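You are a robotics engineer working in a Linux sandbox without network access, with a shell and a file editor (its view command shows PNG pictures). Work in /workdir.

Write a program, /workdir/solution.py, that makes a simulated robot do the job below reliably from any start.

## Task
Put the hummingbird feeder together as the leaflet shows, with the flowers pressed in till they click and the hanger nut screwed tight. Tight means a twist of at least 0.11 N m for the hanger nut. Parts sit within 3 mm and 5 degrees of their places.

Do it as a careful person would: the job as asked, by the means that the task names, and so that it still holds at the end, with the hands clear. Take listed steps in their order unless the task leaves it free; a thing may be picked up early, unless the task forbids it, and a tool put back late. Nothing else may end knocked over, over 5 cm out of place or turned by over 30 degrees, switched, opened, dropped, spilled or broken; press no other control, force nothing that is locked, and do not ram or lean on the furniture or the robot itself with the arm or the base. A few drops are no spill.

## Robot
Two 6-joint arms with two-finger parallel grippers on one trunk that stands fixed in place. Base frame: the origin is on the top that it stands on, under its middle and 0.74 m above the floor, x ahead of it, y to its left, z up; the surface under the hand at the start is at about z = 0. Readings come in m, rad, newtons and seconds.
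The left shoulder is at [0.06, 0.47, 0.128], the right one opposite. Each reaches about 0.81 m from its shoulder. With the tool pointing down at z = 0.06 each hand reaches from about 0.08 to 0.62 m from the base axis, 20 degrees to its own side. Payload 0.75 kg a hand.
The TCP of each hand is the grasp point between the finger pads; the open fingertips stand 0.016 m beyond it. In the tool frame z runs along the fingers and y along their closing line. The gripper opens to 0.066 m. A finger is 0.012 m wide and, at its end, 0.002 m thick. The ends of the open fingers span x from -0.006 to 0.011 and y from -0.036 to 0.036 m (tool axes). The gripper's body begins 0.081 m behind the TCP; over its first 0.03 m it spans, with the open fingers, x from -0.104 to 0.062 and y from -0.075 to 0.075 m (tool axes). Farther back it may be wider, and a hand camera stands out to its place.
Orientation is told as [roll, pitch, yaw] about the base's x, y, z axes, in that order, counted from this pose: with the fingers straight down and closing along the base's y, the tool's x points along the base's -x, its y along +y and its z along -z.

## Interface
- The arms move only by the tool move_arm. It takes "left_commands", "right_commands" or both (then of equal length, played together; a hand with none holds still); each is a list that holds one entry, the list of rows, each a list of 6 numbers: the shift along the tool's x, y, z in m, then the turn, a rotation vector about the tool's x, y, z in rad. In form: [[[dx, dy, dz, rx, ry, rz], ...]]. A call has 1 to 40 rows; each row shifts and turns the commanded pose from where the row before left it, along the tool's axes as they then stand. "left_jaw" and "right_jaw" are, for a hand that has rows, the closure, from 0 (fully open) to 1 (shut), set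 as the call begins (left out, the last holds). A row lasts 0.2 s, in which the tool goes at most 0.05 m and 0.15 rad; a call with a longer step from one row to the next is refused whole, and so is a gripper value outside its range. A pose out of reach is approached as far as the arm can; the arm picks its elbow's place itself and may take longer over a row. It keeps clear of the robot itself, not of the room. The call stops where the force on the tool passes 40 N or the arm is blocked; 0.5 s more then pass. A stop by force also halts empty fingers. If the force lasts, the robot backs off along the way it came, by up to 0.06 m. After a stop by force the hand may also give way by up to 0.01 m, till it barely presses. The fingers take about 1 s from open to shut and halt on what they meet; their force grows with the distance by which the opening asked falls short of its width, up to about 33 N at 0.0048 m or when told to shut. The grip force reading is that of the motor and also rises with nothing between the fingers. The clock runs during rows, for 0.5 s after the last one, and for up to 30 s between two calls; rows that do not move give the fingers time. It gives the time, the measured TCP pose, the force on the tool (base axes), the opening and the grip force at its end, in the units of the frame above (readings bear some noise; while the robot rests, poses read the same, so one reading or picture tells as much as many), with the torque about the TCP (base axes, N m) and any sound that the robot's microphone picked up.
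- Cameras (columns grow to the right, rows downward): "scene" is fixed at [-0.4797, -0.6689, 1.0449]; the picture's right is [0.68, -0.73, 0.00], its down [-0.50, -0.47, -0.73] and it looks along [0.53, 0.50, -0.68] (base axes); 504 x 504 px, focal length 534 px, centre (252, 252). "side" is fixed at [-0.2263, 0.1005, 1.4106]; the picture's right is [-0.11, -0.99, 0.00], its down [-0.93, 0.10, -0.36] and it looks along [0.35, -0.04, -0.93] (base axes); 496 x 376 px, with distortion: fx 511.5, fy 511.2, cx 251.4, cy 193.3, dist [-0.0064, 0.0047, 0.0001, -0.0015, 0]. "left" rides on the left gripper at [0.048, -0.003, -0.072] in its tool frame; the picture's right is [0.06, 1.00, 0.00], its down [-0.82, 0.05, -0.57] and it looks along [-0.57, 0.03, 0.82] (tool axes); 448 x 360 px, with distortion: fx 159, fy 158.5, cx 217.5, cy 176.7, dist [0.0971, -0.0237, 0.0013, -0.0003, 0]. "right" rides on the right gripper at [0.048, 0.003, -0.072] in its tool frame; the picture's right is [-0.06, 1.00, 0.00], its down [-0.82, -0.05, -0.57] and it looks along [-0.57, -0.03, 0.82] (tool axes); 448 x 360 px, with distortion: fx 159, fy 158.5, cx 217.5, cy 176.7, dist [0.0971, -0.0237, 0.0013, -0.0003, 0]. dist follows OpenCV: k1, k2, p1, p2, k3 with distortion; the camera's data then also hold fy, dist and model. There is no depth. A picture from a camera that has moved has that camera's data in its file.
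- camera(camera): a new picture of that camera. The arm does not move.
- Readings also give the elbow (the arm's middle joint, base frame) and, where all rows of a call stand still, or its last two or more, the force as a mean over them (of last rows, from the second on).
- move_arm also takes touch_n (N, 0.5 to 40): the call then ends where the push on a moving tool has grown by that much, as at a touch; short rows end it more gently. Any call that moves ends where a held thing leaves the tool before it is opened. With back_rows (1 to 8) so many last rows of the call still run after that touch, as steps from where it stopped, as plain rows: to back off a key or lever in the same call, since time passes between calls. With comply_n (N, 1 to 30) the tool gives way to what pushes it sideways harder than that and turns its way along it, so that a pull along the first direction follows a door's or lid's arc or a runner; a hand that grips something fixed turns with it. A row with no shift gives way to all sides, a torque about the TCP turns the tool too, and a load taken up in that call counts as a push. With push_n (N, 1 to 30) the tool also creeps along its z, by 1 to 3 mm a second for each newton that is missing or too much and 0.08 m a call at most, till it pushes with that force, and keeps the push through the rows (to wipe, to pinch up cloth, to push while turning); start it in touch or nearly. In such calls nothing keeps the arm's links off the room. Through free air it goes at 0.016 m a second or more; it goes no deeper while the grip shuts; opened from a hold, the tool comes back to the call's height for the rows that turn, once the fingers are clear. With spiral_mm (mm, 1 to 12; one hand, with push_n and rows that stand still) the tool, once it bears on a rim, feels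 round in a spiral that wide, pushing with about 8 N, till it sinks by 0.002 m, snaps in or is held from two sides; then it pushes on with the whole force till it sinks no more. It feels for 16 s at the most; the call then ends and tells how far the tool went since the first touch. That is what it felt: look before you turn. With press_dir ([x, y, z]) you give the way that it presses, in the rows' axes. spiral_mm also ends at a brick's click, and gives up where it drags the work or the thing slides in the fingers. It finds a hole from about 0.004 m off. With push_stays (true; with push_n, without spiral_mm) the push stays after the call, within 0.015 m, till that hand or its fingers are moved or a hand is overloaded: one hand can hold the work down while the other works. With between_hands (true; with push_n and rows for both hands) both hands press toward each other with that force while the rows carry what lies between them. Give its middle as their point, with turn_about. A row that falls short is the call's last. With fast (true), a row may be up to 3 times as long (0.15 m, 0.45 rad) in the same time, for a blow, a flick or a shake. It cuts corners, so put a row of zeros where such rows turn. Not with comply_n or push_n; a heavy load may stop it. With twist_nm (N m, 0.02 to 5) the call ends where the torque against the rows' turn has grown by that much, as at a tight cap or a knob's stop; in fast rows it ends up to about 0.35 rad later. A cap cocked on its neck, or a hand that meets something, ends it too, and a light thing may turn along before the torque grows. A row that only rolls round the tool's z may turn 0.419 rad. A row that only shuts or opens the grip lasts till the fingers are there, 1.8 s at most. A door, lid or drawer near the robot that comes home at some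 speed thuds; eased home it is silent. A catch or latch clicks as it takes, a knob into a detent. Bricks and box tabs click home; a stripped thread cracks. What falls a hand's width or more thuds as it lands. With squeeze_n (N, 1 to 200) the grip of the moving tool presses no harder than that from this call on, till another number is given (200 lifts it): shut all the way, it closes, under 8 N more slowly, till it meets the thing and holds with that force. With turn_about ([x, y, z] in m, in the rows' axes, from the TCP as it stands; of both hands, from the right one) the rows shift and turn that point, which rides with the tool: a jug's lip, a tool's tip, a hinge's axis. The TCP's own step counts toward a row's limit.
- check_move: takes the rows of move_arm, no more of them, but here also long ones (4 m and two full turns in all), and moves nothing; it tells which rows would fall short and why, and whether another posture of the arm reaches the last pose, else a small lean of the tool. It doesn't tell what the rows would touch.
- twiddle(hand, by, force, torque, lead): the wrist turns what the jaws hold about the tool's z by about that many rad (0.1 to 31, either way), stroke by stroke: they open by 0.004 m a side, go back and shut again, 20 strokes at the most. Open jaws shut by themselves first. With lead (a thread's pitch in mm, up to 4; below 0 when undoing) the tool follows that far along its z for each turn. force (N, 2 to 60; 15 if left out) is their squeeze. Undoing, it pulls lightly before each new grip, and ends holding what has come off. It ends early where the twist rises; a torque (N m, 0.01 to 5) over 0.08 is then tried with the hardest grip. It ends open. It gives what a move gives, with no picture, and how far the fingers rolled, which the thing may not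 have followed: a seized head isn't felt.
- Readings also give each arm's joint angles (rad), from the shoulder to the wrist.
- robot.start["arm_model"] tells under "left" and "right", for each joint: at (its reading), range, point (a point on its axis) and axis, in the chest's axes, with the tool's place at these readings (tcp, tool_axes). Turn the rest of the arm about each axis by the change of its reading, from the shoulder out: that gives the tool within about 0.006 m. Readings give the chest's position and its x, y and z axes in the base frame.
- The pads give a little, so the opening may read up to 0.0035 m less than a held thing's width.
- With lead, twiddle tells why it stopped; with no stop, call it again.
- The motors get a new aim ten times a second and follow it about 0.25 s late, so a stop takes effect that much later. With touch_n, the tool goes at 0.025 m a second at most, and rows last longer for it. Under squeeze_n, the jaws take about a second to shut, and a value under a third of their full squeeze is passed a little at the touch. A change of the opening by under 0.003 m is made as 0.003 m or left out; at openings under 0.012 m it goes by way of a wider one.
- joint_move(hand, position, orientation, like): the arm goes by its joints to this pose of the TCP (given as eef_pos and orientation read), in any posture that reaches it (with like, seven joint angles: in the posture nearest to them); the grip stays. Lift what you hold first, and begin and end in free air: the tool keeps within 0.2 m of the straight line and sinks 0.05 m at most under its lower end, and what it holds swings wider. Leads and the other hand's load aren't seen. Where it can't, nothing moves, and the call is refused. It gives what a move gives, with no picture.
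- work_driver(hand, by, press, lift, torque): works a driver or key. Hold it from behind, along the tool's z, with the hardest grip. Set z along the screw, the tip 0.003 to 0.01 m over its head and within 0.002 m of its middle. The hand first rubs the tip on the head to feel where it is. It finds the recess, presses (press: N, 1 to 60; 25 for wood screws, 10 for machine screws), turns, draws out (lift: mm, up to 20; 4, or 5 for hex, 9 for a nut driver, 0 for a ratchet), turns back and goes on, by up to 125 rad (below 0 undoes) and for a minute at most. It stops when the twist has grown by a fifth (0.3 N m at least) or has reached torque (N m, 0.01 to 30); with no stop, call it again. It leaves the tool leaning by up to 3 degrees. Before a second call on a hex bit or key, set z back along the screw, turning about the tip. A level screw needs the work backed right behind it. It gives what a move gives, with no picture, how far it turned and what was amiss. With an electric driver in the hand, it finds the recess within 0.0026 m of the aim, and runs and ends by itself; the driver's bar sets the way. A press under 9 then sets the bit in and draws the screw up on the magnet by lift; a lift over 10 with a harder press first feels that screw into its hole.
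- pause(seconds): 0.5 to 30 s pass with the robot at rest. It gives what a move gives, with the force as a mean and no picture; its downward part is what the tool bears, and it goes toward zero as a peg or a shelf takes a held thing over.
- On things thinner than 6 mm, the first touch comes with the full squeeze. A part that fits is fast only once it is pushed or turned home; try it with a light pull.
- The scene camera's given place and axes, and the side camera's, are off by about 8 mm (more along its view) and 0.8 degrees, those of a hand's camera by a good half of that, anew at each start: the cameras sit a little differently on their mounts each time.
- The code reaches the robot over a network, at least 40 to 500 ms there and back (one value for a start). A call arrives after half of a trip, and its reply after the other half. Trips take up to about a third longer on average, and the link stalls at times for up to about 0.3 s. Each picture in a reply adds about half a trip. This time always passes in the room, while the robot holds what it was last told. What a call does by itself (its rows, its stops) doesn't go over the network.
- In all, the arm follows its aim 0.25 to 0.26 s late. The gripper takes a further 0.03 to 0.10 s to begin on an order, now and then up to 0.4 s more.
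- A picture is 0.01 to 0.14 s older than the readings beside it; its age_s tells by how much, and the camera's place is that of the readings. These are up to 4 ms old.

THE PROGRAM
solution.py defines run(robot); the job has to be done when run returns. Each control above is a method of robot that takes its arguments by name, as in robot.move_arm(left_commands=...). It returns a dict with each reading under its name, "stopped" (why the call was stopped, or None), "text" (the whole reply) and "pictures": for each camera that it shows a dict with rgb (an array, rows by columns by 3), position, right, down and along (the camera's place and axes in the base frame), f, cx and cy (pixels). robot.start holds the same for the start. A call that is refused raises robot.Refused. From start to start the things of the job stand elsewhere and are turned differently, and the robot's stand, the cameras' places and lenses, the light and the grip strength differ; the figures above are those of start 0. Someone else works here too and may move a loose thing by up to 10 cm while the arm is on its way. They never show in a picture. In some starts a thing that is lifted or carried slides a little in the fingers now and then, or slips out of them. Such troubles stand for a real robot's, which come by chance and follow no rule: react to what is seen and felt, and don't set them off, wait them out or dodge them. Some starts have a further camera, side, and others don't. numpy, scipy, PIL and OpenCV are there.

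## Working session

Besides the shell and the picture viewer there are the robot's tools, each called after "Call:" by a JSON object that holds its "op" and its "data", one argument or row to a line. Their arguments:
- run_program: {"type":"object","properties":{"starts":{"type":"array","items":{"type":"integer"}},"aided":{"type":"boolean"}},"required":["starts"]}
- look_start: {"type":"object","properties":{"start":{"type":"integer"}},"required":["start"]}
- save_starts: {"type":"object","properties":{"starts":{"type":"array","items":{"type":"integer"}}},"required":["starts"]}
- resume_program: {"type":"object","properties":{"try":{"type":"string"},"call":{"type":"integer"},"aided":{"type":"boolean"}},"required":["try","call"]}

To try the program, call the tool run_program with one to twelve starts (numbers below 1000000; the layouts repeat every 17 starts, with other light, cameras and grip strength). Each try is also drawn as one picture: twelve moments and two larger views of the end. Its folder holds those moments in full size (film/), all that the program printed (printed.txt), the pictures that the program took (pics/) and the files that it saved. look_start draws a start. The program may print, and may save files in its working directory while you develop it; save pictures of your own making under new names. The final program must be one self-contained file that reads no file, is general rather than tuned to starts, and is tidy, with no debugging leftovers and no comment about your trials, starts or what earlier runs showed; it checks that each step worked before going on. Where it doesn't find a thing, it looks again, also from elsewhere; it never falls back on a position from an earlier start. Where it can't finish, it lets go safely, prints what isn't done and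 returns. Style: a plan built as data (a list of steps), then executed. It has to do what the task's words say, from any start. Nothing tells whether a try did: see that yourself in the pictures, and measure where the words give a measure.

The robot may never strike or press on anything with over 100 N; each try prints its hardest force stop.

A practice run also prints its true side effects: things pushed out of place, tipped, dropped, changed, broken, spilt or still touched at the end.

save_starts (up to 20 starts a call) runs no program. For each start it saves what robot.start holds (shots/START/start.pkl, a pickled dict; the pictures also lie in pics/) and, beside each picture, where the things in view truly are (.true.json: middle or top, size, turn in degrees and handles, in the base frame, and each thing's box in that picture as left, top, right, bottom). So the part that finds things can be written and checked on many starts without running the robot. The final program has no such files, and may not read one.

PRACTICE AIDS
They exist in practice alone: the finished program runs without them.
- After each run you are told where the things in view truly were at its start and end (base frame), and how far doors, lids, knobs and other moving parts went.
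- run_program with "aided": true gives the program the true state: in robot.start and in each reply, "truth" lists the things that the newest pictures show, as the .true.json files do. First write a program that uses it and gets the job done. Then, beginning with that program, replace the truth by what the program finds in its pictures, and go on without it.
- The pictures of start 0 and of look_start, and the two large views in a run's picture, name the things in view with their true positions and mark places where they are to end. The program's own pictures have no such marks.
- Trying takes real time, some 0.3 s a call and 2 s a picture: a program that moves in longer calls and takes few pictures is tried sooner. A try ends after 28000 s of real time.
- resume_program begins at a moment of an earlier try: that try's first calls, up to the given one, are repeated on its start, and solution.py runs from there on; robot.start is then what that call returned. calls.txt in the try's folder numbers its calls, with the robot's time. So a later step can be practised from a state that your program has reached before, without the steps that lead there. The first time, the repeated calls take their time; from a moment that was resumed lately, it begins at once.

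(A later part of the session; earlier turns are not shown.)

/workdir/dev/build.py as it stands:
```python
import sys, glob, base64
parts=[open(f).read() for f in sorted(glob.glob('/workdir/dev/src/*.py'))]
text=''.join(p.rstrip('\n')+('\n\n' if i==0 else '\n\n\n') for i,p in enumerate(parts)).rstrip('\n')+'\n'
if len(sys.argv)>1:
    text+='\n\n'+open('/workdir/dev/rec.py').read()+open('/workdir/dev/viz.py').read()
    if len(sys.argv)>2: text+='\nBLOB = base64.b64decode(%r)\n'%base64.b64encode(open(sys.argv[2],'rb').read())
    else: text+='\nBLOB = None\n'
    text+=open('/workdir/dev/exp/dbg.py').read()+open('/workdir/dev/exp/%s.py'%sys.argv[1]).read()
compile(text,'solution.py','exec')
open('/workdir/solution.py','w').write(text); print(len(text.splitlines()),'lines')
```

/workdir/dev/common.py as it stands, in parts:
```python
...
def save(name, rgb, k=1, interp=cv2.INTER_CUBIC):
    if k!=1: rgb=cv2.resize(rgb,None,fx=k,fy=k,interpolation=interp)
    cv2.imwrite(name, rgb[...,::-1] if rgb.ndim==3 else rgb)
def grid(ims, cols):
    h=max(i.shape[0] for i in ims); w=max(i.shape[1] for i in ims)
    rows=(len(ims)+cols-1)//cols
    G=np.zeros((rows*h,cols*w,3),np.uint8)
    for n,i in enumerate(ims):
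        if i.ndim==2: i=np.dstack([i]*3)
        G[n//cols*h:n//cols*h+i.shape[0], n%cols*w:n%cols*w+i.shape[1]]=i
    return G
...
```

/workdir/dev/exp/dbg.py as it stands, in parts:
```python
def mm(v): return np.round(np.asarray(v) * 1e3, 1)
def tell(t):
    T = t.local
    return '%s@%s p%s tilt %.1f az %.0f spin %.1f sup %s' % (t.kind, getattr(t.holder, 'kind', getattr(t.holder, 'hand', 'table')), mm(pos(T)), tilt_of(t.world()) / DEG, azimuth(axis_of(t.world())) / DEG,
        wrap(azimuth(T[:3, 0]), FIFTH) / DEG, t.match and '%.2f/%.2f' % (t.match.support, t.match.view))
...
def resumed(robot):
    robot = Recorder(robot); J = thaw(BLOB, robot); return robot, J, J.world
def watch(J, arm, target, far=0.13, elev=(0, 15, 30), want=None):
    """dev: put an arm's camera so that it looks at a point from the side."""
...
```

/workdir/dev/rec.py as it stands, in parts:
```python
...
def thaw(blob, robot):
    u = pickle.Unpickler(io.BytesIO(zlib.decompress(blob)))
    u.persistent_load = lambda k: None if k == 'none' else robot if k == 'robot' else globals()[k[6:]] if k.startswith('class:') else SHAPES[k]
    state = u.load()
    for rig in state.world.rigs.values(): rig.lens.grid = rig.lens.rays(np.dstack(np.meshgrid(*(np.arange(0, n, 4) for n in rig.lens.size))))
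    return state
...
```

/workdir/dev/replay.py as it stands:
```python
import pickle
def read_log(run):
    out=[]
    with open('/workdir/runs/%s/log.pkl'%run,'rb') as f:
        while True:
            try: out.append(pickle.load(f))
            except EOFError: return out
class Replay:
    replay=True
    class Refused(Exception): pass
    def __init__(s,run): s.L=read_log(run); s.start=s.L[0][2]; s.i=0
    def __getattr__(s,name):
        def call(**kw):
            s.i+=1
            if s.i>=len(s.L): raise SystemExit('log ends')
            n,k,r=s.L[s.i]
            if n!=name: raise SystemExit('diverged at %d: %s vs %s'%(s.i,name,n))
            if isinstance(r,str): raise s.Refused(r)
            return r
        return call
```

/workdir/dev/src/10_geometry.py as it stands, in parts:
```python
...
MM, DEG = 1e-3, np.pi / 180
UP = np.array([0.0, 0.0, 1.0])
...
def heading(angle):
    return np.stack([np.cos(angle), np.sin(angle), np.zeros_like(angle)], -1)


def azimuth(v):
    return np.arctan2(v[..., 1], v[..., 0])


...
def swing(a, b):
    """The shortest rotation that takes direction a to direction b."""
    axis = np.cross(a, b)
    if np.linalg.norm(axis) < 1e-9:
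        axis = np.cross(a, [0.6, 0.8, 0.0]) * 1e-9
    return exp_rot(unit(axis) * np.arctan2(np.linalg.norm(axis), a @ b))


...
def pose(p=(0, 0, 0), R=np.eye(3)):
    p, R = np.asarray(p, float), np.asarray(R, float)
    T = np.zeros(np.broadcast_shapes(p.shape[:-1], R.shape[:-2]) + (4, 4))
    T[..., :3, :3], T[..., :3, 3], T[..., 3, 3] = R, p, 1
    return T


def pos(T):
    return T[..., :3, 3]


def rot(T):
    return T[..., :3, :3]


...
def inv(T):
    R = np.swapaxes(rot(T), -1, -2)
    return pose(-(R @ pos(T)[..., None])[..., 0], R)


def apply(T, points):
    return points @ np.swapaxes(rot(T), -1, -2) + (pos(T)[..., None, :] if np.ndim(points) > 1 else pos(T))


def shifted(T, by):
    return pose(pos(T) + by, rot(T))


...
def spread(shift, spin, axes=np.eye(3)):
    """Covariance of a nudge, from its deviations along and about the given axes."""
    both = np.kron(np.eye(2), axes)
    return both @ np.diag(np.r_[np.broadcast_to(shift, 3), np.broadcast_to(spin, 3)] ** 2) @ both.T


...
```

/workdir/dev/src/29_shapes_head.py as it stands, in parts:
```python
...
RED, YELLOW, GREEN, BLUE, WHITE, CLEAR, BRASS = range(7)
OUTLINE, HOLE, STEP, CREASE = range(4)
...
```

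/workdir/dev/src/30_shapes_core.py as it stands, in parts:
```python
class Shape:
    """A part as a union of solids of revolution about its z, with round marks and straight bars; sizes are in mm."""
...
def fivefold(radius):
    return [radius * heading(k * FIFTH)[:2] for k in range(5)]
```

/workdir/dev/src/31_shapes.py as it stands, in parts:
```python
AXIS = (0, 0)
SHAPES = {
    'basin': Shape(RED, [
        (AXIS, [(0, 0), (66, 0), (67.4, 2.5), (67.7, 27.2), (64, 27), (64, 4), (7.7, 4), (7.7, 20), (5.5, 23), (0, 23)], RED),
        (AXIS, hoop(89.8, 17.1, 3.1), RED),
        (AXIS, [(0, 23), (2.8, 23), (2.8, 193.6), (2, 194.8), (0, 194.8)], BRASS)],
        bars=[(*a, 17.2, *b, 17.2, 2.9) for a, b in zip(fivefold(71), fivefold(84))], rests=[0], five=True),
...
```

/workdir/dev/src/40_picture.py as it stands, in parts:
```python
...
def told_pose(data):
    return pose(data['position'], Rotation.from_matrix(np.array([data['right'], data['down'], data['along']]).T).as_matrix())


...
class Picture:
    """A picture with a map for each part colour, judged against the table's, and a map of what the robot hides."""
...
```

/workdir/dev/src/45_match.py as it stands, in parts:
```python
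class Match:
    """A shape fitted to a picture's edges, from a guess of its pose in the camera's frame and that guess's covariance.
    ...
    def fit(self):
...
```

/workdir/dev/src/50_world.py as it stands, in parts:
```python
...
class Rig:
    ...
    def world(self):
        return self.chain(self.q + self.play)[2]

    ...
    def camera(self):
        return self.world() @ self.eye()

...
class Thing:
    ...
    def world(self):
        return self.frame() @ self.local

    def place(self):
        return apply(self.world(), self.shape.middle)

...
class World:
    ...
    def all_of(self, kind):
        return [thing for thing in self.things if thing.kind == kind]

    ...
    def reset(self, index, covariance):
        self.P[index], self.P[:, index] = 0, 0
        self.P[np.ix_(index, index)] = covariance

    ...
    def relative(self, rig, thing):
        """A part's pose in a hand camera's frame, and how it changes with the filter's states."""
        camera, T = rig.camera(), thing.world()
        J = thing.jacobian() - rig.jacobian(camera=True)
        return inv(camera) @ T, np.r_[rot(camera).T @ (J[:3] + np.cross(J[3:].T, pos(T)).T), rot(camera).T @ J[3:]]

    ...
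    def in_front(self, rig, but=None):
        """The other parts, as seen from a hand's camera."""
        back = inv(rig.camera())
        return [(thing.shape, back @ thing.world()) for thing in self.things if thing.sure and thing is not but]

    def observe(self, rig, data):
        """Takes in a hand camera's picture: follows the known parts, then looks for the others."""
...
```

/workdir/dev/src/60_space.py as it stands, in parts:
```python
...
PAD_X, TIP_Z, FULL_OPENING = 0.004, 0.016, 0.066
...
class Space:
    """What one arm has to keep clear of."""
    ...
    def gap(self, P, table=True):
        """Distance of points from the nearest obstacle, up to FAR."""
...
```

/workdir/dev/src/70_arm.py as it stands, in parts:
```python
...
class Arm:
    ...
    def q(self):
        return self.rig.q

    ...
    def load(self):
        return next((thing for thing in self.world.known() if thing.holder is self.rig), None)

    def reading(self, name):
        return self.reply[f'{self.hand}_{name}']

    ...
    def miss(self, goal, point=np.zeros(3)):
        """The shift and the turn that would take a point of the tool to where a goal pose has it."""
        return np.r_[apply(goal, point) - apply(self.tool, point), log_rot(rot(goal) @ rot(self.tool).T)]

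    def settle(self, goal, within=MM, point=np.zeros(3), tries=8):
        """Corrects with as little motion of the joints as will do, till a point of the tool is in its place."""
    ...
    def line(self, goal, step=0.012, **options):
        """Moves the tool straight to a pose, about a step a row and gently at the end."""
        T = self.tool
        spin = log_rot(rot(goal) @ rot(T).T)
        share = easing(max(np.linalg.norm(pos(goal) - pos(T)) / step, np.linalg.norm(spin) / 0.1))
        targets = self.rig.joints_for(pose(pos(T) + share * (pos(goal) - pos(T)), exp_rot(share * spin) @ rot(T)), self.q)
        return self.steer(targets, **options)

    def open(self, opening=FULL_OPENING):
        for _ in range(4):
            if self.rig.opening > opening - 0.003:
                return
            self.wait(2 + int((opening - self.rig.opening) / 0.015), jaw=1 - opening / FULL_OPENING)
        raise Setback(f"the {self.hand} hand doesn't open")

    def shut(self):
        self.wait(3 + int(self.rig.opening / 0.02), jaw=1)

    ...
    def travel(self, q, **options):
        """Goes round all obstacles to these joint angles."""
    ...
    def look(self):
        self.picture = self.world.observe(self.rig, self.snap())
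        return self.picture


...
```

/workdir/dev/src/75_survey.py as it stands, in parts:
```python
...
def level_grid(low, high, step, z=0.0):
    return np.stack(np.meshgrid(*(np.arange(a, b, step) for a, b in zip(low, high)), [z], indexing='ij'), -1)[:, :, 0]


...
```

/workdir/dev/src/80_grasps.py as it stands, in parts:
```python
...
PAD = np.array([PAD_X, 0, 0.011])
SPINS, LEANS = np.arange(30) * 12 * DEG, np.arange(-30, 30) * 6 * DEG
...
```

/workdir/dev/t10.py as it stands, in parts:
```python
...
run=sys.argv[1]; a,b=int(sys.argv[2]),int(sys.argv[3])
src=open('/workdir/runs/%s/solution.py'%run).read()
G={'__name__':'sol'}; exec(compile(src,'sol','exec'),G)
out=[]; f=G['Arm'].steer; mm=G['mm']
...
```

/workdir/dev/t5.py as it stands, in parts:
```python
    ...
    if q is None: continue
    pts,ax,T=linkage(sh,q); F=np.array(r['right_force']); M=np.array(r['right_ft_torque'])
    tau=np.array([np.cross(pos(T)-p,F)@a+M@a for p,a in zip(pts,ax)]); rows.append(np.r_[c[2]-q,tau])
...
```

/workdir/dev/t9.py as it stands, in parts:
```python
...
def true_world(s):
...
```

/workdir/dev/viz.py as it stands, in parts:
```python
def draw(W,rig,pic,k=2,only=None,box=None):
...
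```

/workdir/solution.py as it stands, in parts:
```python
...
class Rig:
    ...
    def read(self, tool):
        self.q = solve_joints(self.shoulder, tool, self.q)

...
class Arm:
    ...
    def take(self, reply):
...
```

View /tmp/a.png

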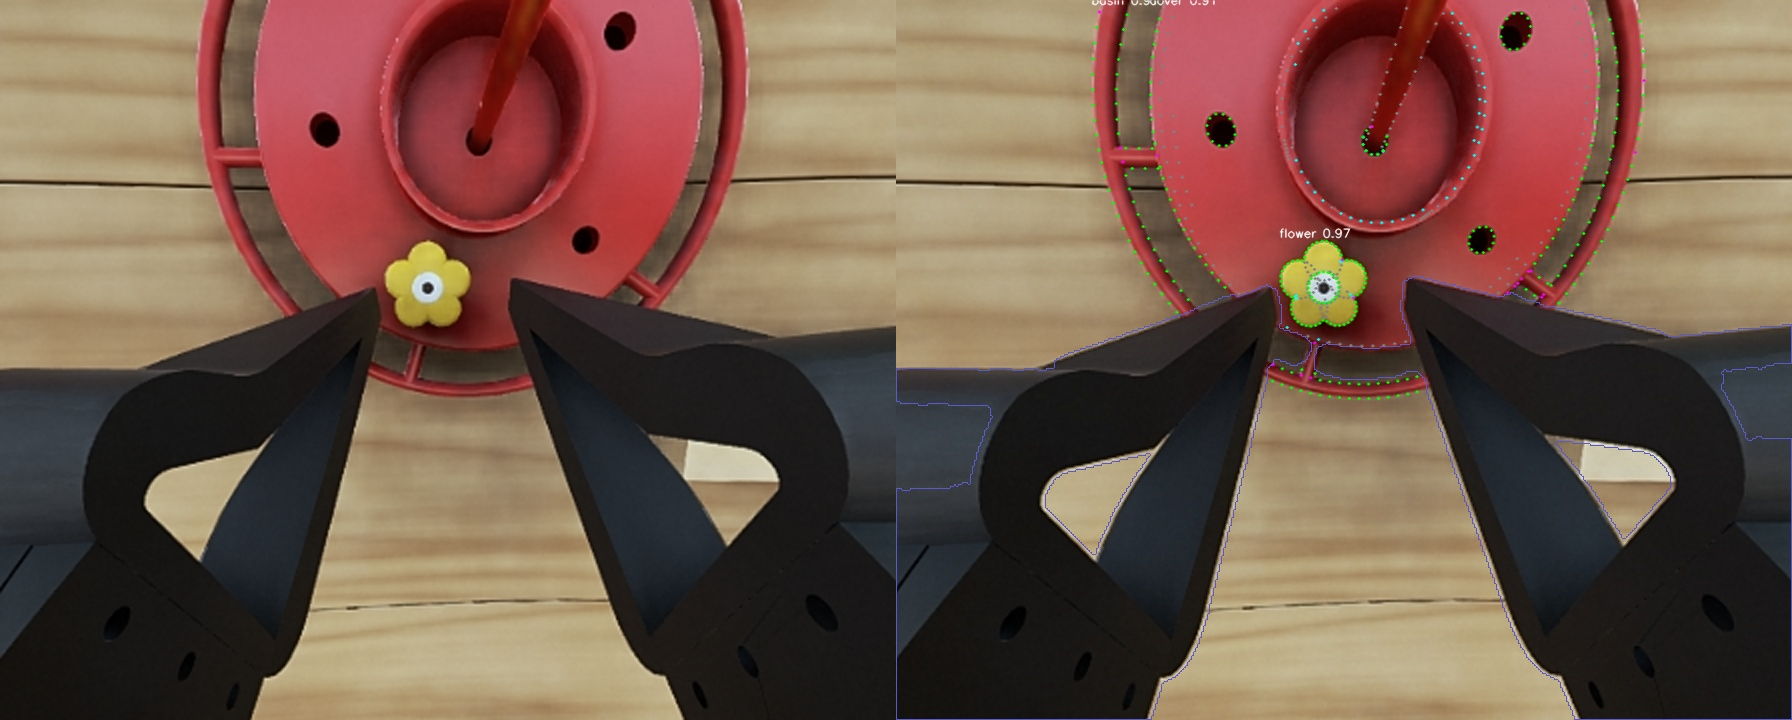

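```bash
cd /workdir/dev; cat > exp/e4.py <<'E'
def run(robot):
    robot, J, W = resumed(robot)
    f = next(t for t in W.all_of('flower') if t.holder is W['cover']); arm = J.arms['right']
    def tr(): print([(o['name'], o['centre'], o['foot_top_z'], o['tilt']) for o in robot.truth if o['centre'][2] > 0.02 and 'fe' in o['name']])
    q0 = arm.q.copy()
    watch(J, arm, f.place(), 0.13, (10, 15, 20), want=azimuth(f.place() - W['basin'].place())); arm.look(); print(tell(f), tell(W['cover'])); tr()
    q1 = arm.q.copy()
    arm.travel(q0); arm.shut(); arm.look()
    top = apply(f.world(), UP * 0.0244)
    R = rot(arm.tool); R = swing(R[:, 2], -UP) @ R
    T = pose(top - R @ np.array([0.004, 0, TIP_Z]), R)
    arm.line(shifted(T, UP * 0.01)); arm.settle(shifted(T, UP * 0.005), MM, PAD)
    for d in (0.002, -0.002, -0.006, -0.012, -0.02, -0.03, -0.04):
        r = arm.line(shifted(T, UP * d), 0.003, free=False); print(d, r, mm(arm.miss(T, PAD)), arm.reading('force'))
        if not r: break
    arm.line(shifted(T, UP * 0.03)); arm.open(); arm.travel(q1); arm.look(); print(tell(f), tell(W['cover'])); tr()
E
python3 build.py e4 ../runs/012_start0/cp_left.bin; tail -5 ../runs/012_start0/calls.txt | cut -c1-200
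```

```text
1830 lines
152 247.6 s camera
153 249.4 s move_arm
154 251.0 s move_arm
155 251.8 s move_arm
156 251.8 s camera
```

Call:
{"op": "resume_program", "data": {
  "try": "012_start0",
  "call": 156,
  "aided": true
}}

```text
start 0: the program ran to its end; ended at 309 s after 33 calls; force stops 0; side effects: none; picture: runs/013_start0/film.png
truly, at the start (base frame, m): feeder basin middle [0.361, 0.019, 0.097], turned -89.0 degrees; feeder cover middle [0.384, 0.259, 0.014], turned -126.0 degrees; nectar tube middle [0.229, 0.282, 0.043], turned -33.0 degrees; tube stopper middle [0.214, 0.419, 0.009], turned 100.0 degrees; rain shade middle [0.513, -0.276, 0.021], turned 132.0 degrees; ant moat middle [0.167, -0.239, 0.011], turned 109.0 degrees; feeding flower middle [0.18, -0.147, 0.013], turned 135.0 degrees; feeding flower middle [0.17, -0.326, 0.013], turned -78.0 degrees; feeding flower middle [0.365, -0.368, 0.013], turned -115.0 degrees; feeding flower middle [0.504, -0.061, 0.013], turned -59.0 degrees; feeding flower middle [0.322, -0.294, 0.013], turned -163.0 degrees; hanger nut middle [0.278, -0.418, 0.014], turned -64.0 degrees; flower rack middle [0.26, -0.185, 0.011], turned -90.0 degrees; leaflet middle [0.628, 0.24, 0.133], turned -93.0 degrees
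truly, at the end (base frame, m): feeder basin middle [0.362, 0.019, 0.097], turned -88.0 degrees; feeder cover middle [0.362, 0.021, 0.033], turned -149.0 degrees; nectar tube middle [0.229, 0.282, 0.043], turned -33.0 degrees; tube stopper middle [0.214, 0.419, 0.009], turned 100.0 degrees; rain shade middle [0.513, -0.276, 0.021], turned 132.0 degrees; ant moat middle [0.167, -0.239, 0.011], turned 109.0 degrees; feeding flower middle [0.18, -0.147, 0.013], turned 135.0 degrees; feeding flower middle [0.17, -0.326, 0.013], turned -78.0 degrees; feeding flower middle [0.365, -0.368, 0.013], turned -115.0 degrees; feeding flower middle [0.318, 0.039, 0.033], turned -153.0 degrees; feeding flower middle [0.322, -0.294, 0.013], turned -163.0 degrees; hanger nut middle [0.278, -0.418, 0.014], turned -64.0 degrees; flower rack middle [0.26, -0.185, 0.011], turned -90.0 degrees; leaflet middle [0.628, 0.24, 0.133], turned -93.0 degrees
watch (np.float64(168.0), 20)
#5 look right w39.8 ba0.67 co0.62 sh0.72 MISS ['flower'] 
flower@cover p[-37.4  28.5   3.9] tilt 3.1 az -153 spin -15.0 sup None cover@basin p[-0.2  0.3 19. ] tilt 0.1 az 141 spin -4.1 sup 0.62/0.77
[('feeder basin', [0.362, 0.018, 0.097], [0.0, 0.195], 0), ('feeder cover', [0.362, 0.019, 0.033], [0.019, 0.046], 0), ('feeding flower', [0.317, 0.036, 0.033], [0.02, 0.045], 0)]
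#11 look right w0.0 ba0.98 co0.86 fl0.88 MISS [] 
0.002 True [ 0.2  1.2 -2.5  0.8 -3.1  1.3] [4.9, 10.2, 0.1]
-0.002 True [0.  1.8 0.9 5.6 2.  2.5] [0.7, 0.6, 6.2]
-0.006 True [ 0.2  1.2  0.8 -0.7  2.1 -2. ] [3.3, 4.9, 10.4]
-0.012 True [ 0.1  1.   0.6 -7.8  5.5  1. ] [-2.4, -6.7, 11.4]
-0.02 True [ -0.2   0.5   0.5 -14.9   7.1   1.7] [-5.5, -13.5, 16.7]
-0.03 True [ -0.8  -1.3   0.4 -33.4  15.1   2.4] [-0.9, -2.3, 25.1]
-0.04 True [ -1.   -1.6   0.3 -38.6  17.9   2. ] [-6.1, -13.3, 31.1]
#33 look right w66.0 ba0.64 co0.66 sh0.83 fl0.60 MISS [] 
flower@cover p[-37.7  29.3   2.5] tilt 2.1 az -130 spin -22.9 sup 0.60/0.82 cover@basin p[-0.3  0.3 19.2] tilt 0.1 az -167 spin -4.1 sup 0.66/0.85
[('feeder basin', [0.362, 0.019, 0.097], [0.0, 0.195], 0), ('feeder cover', [0.362, 0.021, 0.033], [0.019, 0.046], 0), ('feeding flower', [0.318, 0.039, 0.033], [0.02, 0.045], 0)]
```

```bash
cd /workdir/runs/013_start0; ls pics v*; python3 - <<'E'
import cv2, numpy as np, glob
fs=sorted(glob.glob('pics/*right.png')); vs=sorted(glob.glob('v*.jpg'))
a=cv2.imread(fs[-3]); b=cv2.imread(vs[0])
A=cv2.resize(a,None,fx=2,fy=2,interpolation=cv2.INTER_CUBIC)
cv2.imwrite('/tmp/a.png',np.hstack([A,b]))
E
```

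```text
v0005_right.jpg
v0011_right.jpg
v0033_right.jpg

pics:
190_right.json
190_right.png
196_right.json
196_right.png
202_right.json
202_right.png
227_right.json
227_right.png
```

View /tmp/a.png

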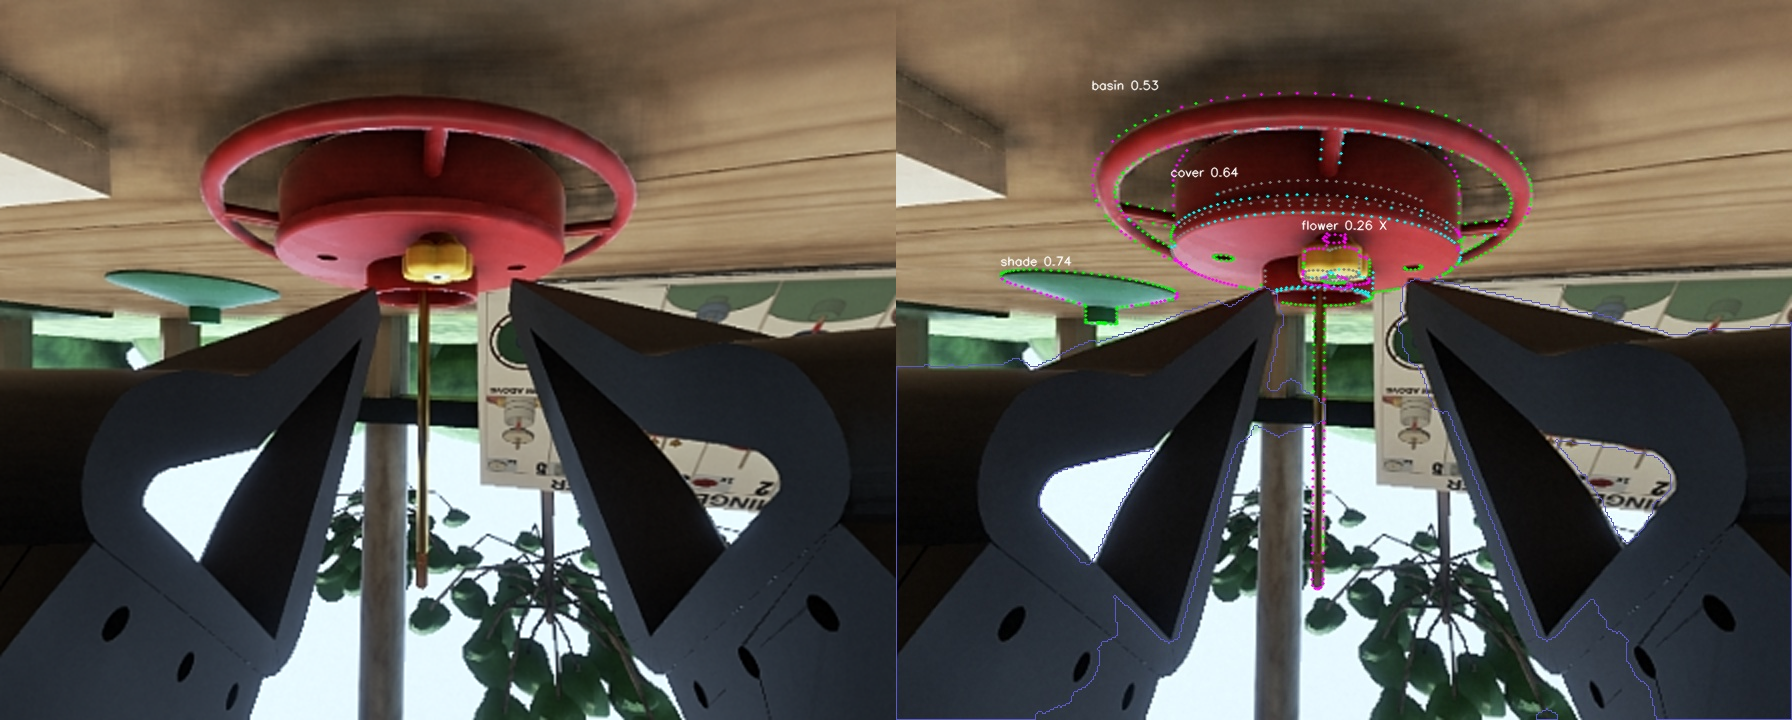

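```bash
cd /workdir/runs/013_start0; python3 - <<'E'
import cv2, numpy as np, glob
a=cv2.imread('pics/196_right.png')[::-1,::-1]; b=cv2.imread('pics/227_right.png')[::-1,::-1]
def c(a): 
    x=a[200:270,180:280].astype(float); x=255*(x/255)**0.6
    return cv2.resize(x.astype(np.uint8),None,fx=8,fy=8,interpolation=cv2.INTER_CUBIC)
cv2.imwrite('/tmp/a.png',np.hstack([c(a),c(b)]))
E
```

```text
(no output)
```

View /tmp/a.png

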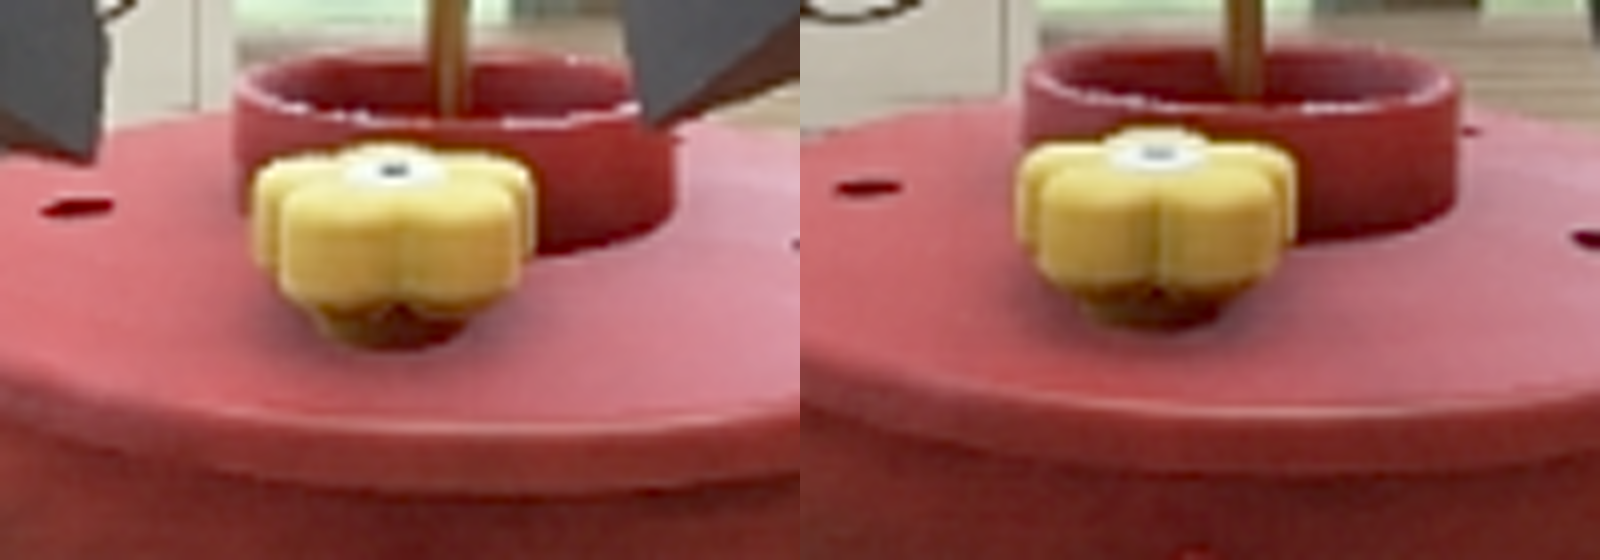

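```bash
cd /workdir/dev; cat lib.py | head -5; cat t10.py | head -30; cat > t11.py <<'E'
from replay import *
import sys, io, contextlib
import numpy as np
rows=[]
for run in ['007_start0','007_start6','011_start0','012_start0','013_start0']:
    src=open('/workdir/runs/%s/solution.py'%run).read()
    G={'__name__':'sol'}; exec(compile(src,'sol','exec'),G)
    A=G['Arm']; take=A.take
    def t2(s,reply,take=take,G=G):
        aim=s.aim.copy(); r=take(s,reply)
        if s.synced and r:
            pts,ax,T=G['linkage'](s.rig.shoulder,s.q); J=G['twists'](ax,pts-G['pos'](T))
            W=np.r_[s.reading('force'),s.reading('ft_torque')]
            rows.append(np.r_[aim-s.q,J.T@W,s.q,s.hand=='left',int(run[:3])*100+int(run.split('t')[-1])])
        return r
    A.take=t2
    try:
        with contextlib.redirect_stdout(io.StringIO()): G['run'](Replay(run))
    except BaseException as e: print(run,repr(e))
    print(run,len(rows))
np.save('/tmp/k.npy',np.array(rows))
E
python3 t11.py
```

```text
import glob as _g
for _f in sorted(_g.glob('/workdir/dev/src/*.py')): exec(compile(open(_f).read(),_f,'exec'))
import sys
from replay import *
import numpy as np
run=sys.argv[1]; a,b=int(sys.argv[2]),int(sys.argv[3])
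src=open('/workdir/runs/%s/solution.py'%run).read()
G={'__name__':'sol'}; exec(compile(src,'sol','exec'),G)
out=[]; f=G['Arm'].steer; mm=G['mm']
def steer(s,targets,*x,**k):
    q0=s.q.copy(); a0=s.aim.copy(); r=f(s,targets,*x,**k)
    if a<=s.robot.n<=b: out.append('#%d want %s moved %s lag %s sag %s slack %s'%(s.robot.n,*(' '.join('%5.1f'%u for u in mm(v)) for v in (targets[-1]-q0,s.q-q0,s.aim-s.q,s.sag,s.slack))))
    return r
G['Arm'].steer=steer
import io,contextlib
try:
    with contextlib.redirect_stdout(io.StringIO()): G['run'](Replay(run))
except BaseException as e: pass
print('\n'.join(out))
007_start0 Setback('the left hand met something')
007_start0 64
007_start6 Setback('the left hand met something')
007_start6 125
011_start0 Setback("the flower can't be put in its place as it is held")
011_start0 194
012_start0 222
013_start0 252
```

```bash
cd /workdir/dev; cat > t12.py <<'E'
import numpy as np, matplotlib; matplotlib.use('Agg'); import matplotlib.pyplot as plt
D=np.load('/tmp/k.npy'); fig,ax=plt.subplots(2,3,figsize=(16,9))
for j in range(6):
    a=ax.flat[j]; x,y=D[:,j],D[:,6+j]
    a.scatter(x*1e3,y,c=D[:,-1]%7+D[:,-2]*3,s=8); k=np.polyfit(x,y,1); a.set_title('j%d K %.1f off %.2f sd %.3f'%(j,k[0],k[1],np.std(y-np.polyval(k,x))))
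plt.savefig('/tmp/a.png',dpi=80)
E
python3 t12.py
```

```text
Traceback (most recent call last):
  File "/workdir/dev/t12.py", line 1, in <module>
    import numpy as np, matplotlib; matplotlib.use('Agg'); import matplotlib.pyplot as plt
    ^^^^^^^^^^^^^^^^^^^^^^^^^^^^^^
ModuleNotFoundError: No module named 'matplotlib'
```

View /tmp/a.png

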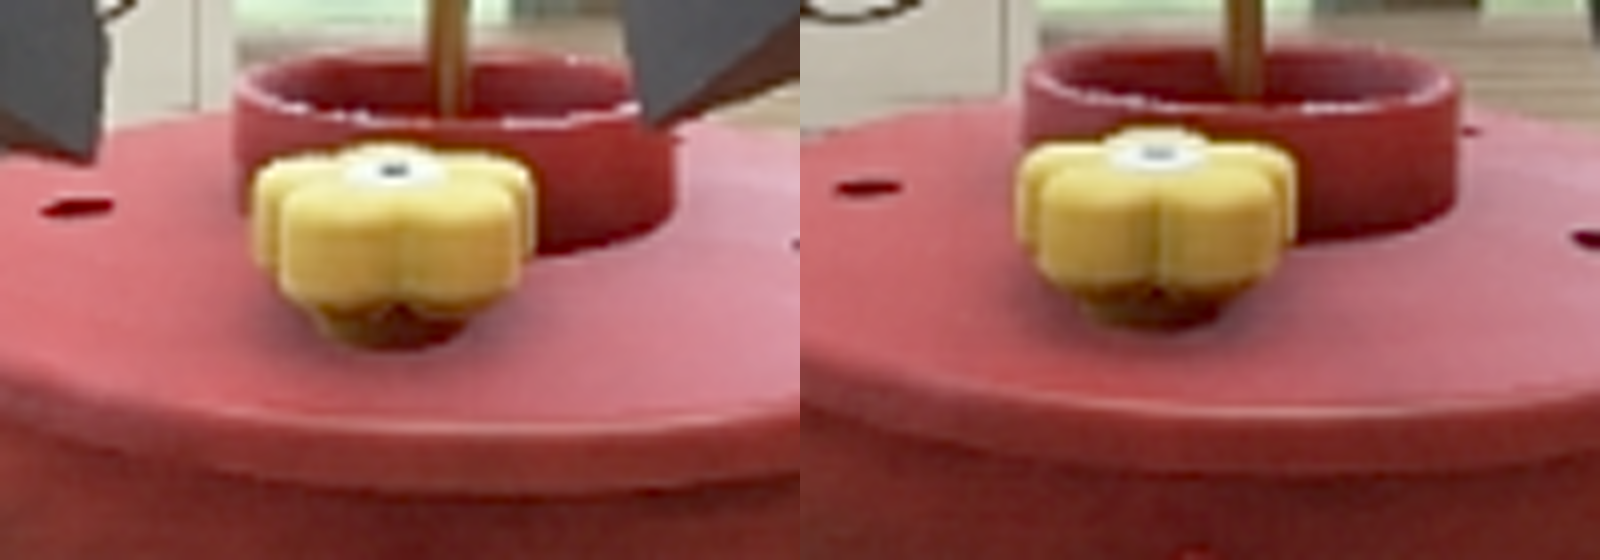

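```bash
cd /workdir/dev; cat > t12.py <<'E'
import numpy as np
D=np.load('/tmp/k.npy')
for g in sorted(set(map(tuple,D[:,-2:]))):
    d=D[(D[:,-2:]==g).all(1)]
    if len(d)<15: continue
    out=[]
    for j in range(6):
        x,y=d[:,j],d[:,6+j]; q=d[:,12:18]
        A=np.c_[x,np.ones(len(x))]
        if j in(1,2): A=np.c_[A,np.sin(q[:,1]),np.sin(q[:,1]+q[:,2])]
        k=np.linalg.lstsq(A,y,rcond=None)[0]; out.append('K%.1f o%.2f sd%.2f/%.2f'%(k[0],k[1],np.std(y-A@k),np.std(y)))
    print(g,len(d),' | '.join(out))
E
python3 t12.py
```

```text
(np.float64(0.0), np.float64(700.0)) 20 K-42.8 o-0.04 sd0.33/0.40 | K6.2 o-2.13 sd0.31/0.37 | K-60.6 o-11.90 sd0.93/1.43 | K-10.5 o0.07 sd0.15/0.15 | K22.9 o0.14 sd0.84/0.86 | K-7.2 o-0.02 sd0.02/0.06
(np.float64(0.0), np.float64(706.0)) 20 K-15.5 o0.02 sd0.43/0.44 | K23.6 o0.57 sd0.35/0.44 | K-160.2 o12.78 sd0.36/1.54 | K-33.6 o0.09 sd0.12/0.15 | K79.0 o0.09 sd0.89/0.93 | K-6.5 o-0.01 sd0.02/0.05
(np.float64(0.0), np.float64(1200.0)) 27 K-39.1 o0.01 sd0.48/0.54 | K-181.2 o1.30 sd2.22/3.58 | K-162.1 o-14.85 sd0.96/2.19 | K-48.4 o-0.14 sd0.20/0.36 | K15.7 o0.77 sd0.75/0.75 | K-9.6 o0.04 sd0.05/0.08
(np.float64(0.0), np.float64(1300.0)) 30 K-42.1 o0.10 sd0.56/0.62 | K-148.5 o51.00 sd2.29/4.18 | K-121.2 o7.16 sd1.43/2.00 | K-5.6 o-0.10 sd0.19/0.19 | K-63.4 o-0.73 sd1.50/1.61 | K-7.5 o0.02 sd0.04/0.06
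(np.float64(1.0), np.float64(700.0)) 44 K-9.8 o-0.10 sd0.42/0.42 | K-19.9 o-0.32 sd0.46/0.50 | K-112.8 o-1.79 sd0.90/1.28 | K11.4 o0.04 sd0.21/0.21 | K-31.2 o0.07 sd0.89/0.90 | K-4.6 o0.01 sd0.03/0.05
(np.float64(1.0), np.float64(706.0)) 41 K-24.2 o0.01 sd0.42/0.44 | K-21.2 o-1.45 sd0.52/0.59 | K-116.3 o-0.68 sd0.56/1.16 | K-7.1 o-0.03 sd0.22/0.23 | K-19.2 o0.05 sd0.70/0.70 | K-5.9 o0.01 sd0.03/0.05
(np.float64(1.0), np.float64(1100.0)) 62 K-10.3 o0.03 sd0.54/0.55 | K-84.8 o0.29 sd1.20/1.52 | K-131.0 o-0.52 sd0.78/1.48 | K1.8 o-0.00 sd0.32/0.32 | K9.9 o0.02 sd0.74/0.74 | K-4.6 o0.02 sd0.03/0.05
```

```bash
cd /workdir/dev; cat > t13.py <<'E'
from common import *
from replay import *
import sys
exec(open('lib.py').read()); exec(open('rec.py').read()); exec(open('viz.py').read())
L=read_log('013_start0'); L12=read_log('012_start0')
cams=[L12[-1][2]['pictures']['right']]+[l[2]['pictures']['right'] for l in L if l[0]=='camera']
def mk(c,r,lo,top,neck,f):
    return Shape(YELLOW, [(cc, [(0, lo), (r-f, lo), (r, lo+f), (r, top-f), (r-f, top), (0, top)] if f else [(0,lo),(r,lo),(r,top),(0,top)], YELLOW) for cc in fivefold(c)] + [
        (AXIS, [(0, 0), (2.5, 0), (3.5, 1.8), (3.5, 12), (neck, 12), (neck, lo+.2), (5, lo+.2), (5, top-.1), (0, top-.1)], YELLOW)],
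        marks=[(AXIS, 4.7, top+.3, OUTLINE, WHITE)], rests=[0, 60, 180, 90], five=True)
ims=[]
for P in eval(sys.argv[1]):
    SHAPES['flower']=mk(*P)
    J=thaw(open('../runs/012_start0/cp_left.bin','rb').read(),None); W=J.world; rig=W.rigs['right']
    f=next(t for t in W.all_of('flower') if t.holder is W['cover'])
    f.local[2,3]=0.0015; W.reset(f.index,spread([MM,MM,3*MM],0.05)); out=[]
    for d in cams[:3]:
        pic=W.observe(rig,d); out.append('%.1f %s'%(f.local[2,3]*1e3,f.match and '%.2f'%f.match.support))
        if d is cams[1]: ims.append(draw(W,rig,pic,8,only=['flower'])[105*8:150*8,190*8:250*8][::-1,::-1])
    # each view alone
    for d in cams[:3]:
        rig.read(told_pose(d)@inv(rig.mount)); pic=Picture(d['rgb'],rig.lens,rig.camera())
        g,Jm=W.relative(rig,f); m=Match(pic,f.shape,g,spread(4*MM,.03),W.in_front(rig,f)).fit(); out.append('| %.1f %.2f'%(pos(inv(W['cover'].world())@rig.camera()@m.pose)[2]*1e3,m.support))
    print(P,out)
save('/tmp/a.png',grid(ims,3))
E
python3 t13.py "[(7.8,5.65,16.8,24.4,7.5,0),(8,5.8,16,24.8,7.5,0),(8,5.8,16,24.8,7.5,1),(8,6,16,24.8,7,1),(8.2,5.8,15.5,24.8,7,1),(8,6,15,25,7,1.3)]"
```

```text
(7.8, 5.65, 16.8, 24.4, 7.5, 0) ['3.9 0.95', '3.6 None', '3.7 0.87', '| 3.9 0.90', '| 2.7 0.53', '| 3.9 0.92']
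(8, 5.8, 16, 24.8, 7.5, 0) ['0.8 0.97', '0.5 None', '0.3 0.98', '| 0.3 0.95', '| 1.9 0.49', '| 0.2 0.96']
(8, 5.8, 16, 24.8, 7.5, 1) ['1.8 0.92', '1.5 None', '1.3 0.93', '| 1.5 0.92', '| 3.1 0.48', '| 1.2 0.95']
(8, 6, 16, 24.8, 7, 1) ['0.2 0.96', '-0.1 None', '-0.4 0.97', '| -0.5 0.95', '| 2.3 0.52', '| -0.7 0.97']
(8.2, 5.8, 15.5, 24.8, 7, 1) ['0.2 0.97', '-0.1 None', '-0.6 0.92', '| -0.4 0.97', '| 2.6 0.56', '| -0.6 0.97']
(8, 6, 15, 25, 7, 1.3) ['0.3 0.96', '-0.0 None', '-0.3 0.97', '| -0.3 0.95', '| 2.8 0.45', '| -0.4 0.97']
```

View /tmp/a.png

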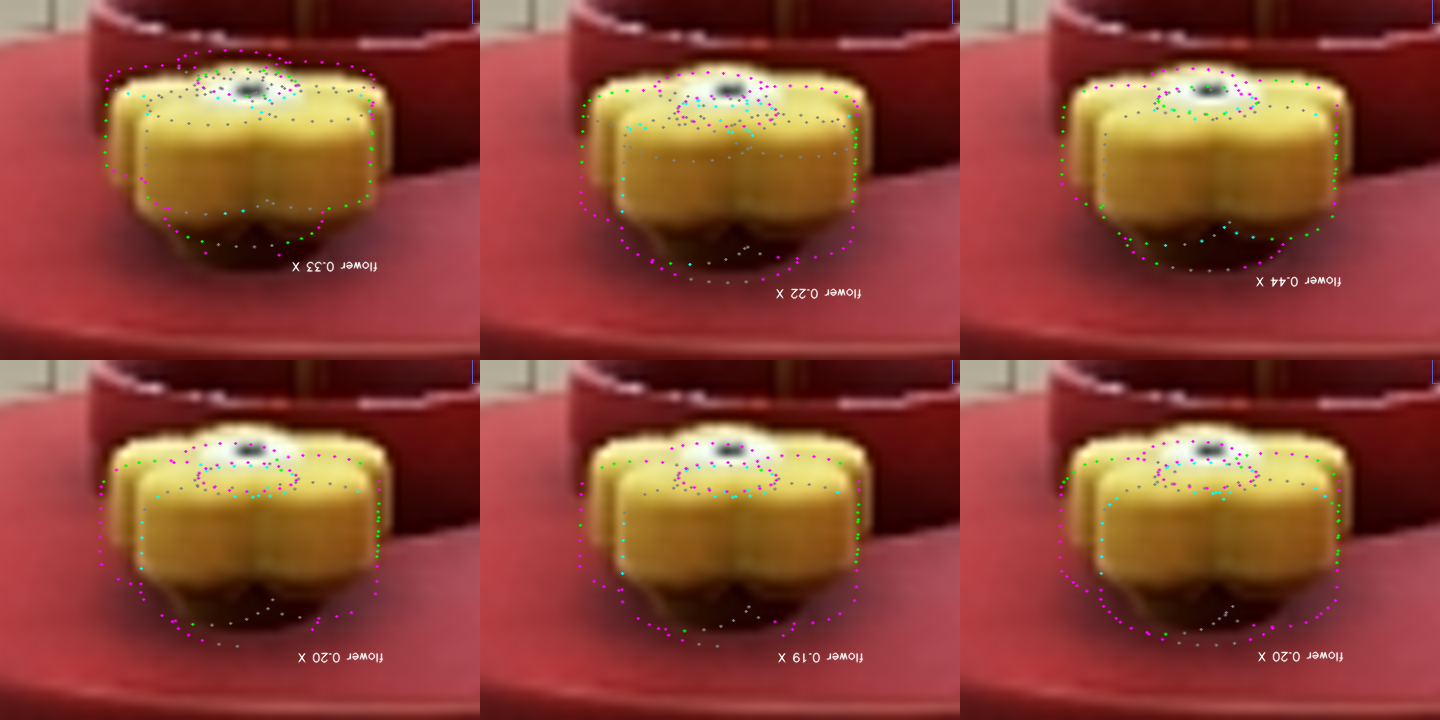

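```bash
cd /workdir/dev; python3 - <<'E'
import re
s=open('src/31_shapes.py').read()
a=s.index("    'flower'"); b=s.index("    'nut'")
s=s[:a]+"""    'flower': Shape(YELLOW, [(c, [(0, 16.4), (5.65, 16.4), (5.78, 24.6), (0, 24.6)], YELLOW) for c in fivefold(8)] + [
        (AXIS, [(0, 0), (2.5, 0), (3.5, 1.8), (3.5, 12), (7.2, 12), (7.3, 16.6), (5, 24.5), (0, 24.5)], YELLOW)],
        marks=[(AXIS, 4.7, 25, OUTLINE, WHITE)], rests=[0, 60, 180, 90], five=True),
"""+s[b:]
open('src/31_shapes.py','w').write(s)
E
cat > t14.py <<'E'
from t9 import *
for s in range(17):
    W=true_world(s); b=W['basin']; p0=b.place()*[1,1,0]
    P=level_grid([0.12,-0.3],[0.45,0.3],0.005,0.012).reshape(-1,3)
    sp=Space(W,W.rigs['left'],[b],parked=True)
    room=np.minimum.reduce([sp.gap(P+r*heading(a),table=False) for a in SPINS for r in(0.045,0.093)])
    d={h:np.linalg.norm((P-r.shoulder)[:,:2],axis=1) for h,r in W.rigs.items()}
    out=[]
    for h,o in(('right','left'),('left','right')):
        ok=(room>0.02)&(d[h]<0.485)&(d[o]<0.62)
        if ok.any():
            k=np.argmin(np.where(ok,np.linalg.norm((P-p0)[:,:2],axis=1),9)); out.append('%s %s move %.3f other %.2f'%(h,P[k,:2].round(3),np.linalg.norm((P[k]-p0)[:2]),d[o][k]))
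        else: out.append(h+' none')
    print(s,p0[:2].round(2),'now R %.3f L %.3f'%tuple(np.linalg.norm((p0-W.rigs[h].shoulder)[:2]) for h in('right','left')),out, 'nut',W['nut'].known and W['nut'].place()[:2].round(2))
E
python3 t14.py
```

```text
0 [0.36 0.02] now R 0.574 L 0.542 ['right none', 'left [0.325 0.065] move 0.058 other 0.60'] nut [ 0.28 -0.42]
1 [ 0.36 -0.14] now R 0.442 L 0.678 ['right [ 0.325 -0.09 ] move 0.059 other 0.62', 'left none'] nut [ 0.08 -0.24]
2 [0.29 0.02] now R 0.537 L 0.507 ['right [ 0.195 -0.005] move 0.095 other 0.49', 'left [0.28 0.04] move 0.024 other 0.56'] nut [ 0.24 -0.44]
3 [ 0.39 -0.06] now R 0.525 L 0.631 ['right [ 0.325 -0.065] move 0.069 other 0.60', 'left [0.26 0.03] move 0.164 other 0.54'] nut [ 0.41 -0.51]
4 [0.27 0.03] now R 0.537 L 0.490 ['right none', 'left [0.26 0.03] move 0.008 other 0.54'] nut [ 0.3  -0.38]
5 [0.33 0.03] now R 0.569 L 0.519 ['right none', 'left [0.31  0.055] move 0.035 other 0.58'] nut [ 0.25 -0.4 ]
6 [ 0.25 -0.03] now R 0.480 L 0.535 ['right [ 0.255 -0.03 ] move 0.004 other 0.54', 'left none'] nut [ 0.  -0.3]
7 [0.37 0.02] now R 0.580 L 0.546 ['right none', 'left [0.34  0.075] move 0.063 other 0.61'] nut [ 0.35 -0.45]
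8 [0.36 0.06] now R 0.606 L 0.506 ['right none', 'left [0.34  0.075] move 0.022 other 0.61'] nut [ 0.3  -0.35]
9 [0.38 0.13] now R 0.681 L 0.462 ['right none', 'left none'] nut [ 0.43 -0.35]
10 [0.35 0.04] now R 0.585 L 0.522 ['right none', 'left [0.325 0.065] move 0.038 other 0.60'] nut [ 0.1  -0.28]
11 [0.38 0.02] now R 0.587 L 0.551 ['right none', 'left [0.23  0.055] move 0.154 other 0.55'] nut [ 0.07 -0.28]
12 [0.4  0.06] now R 0.630 L 0.533 ['right none', 'left none'] nut [ 0.18 -0.2 ]
13 [ 0.34 -0.05] now R 0.503 L 0.589 ['right [ 0.345 -0.08 ] move 0.031 other 0.62', 'left none'] nut [ 0.2  -0.09]
14 [0.36 0.06] now R 0.606 L 0.506 ['right none', 'left [0.345 0.08 ] move 0.023 other 0.62'] nut [ 0.05 -0.19]
15 [0.34 0.13] now R 0.659 L 0.443 ['right none', 'left none'] nut [ 0.1  -0.16]
16 [0.41 0.12] now R 0.687 L 0.494 ['right none', 'left none'] nut [ 0.39 -0.3 ]
```

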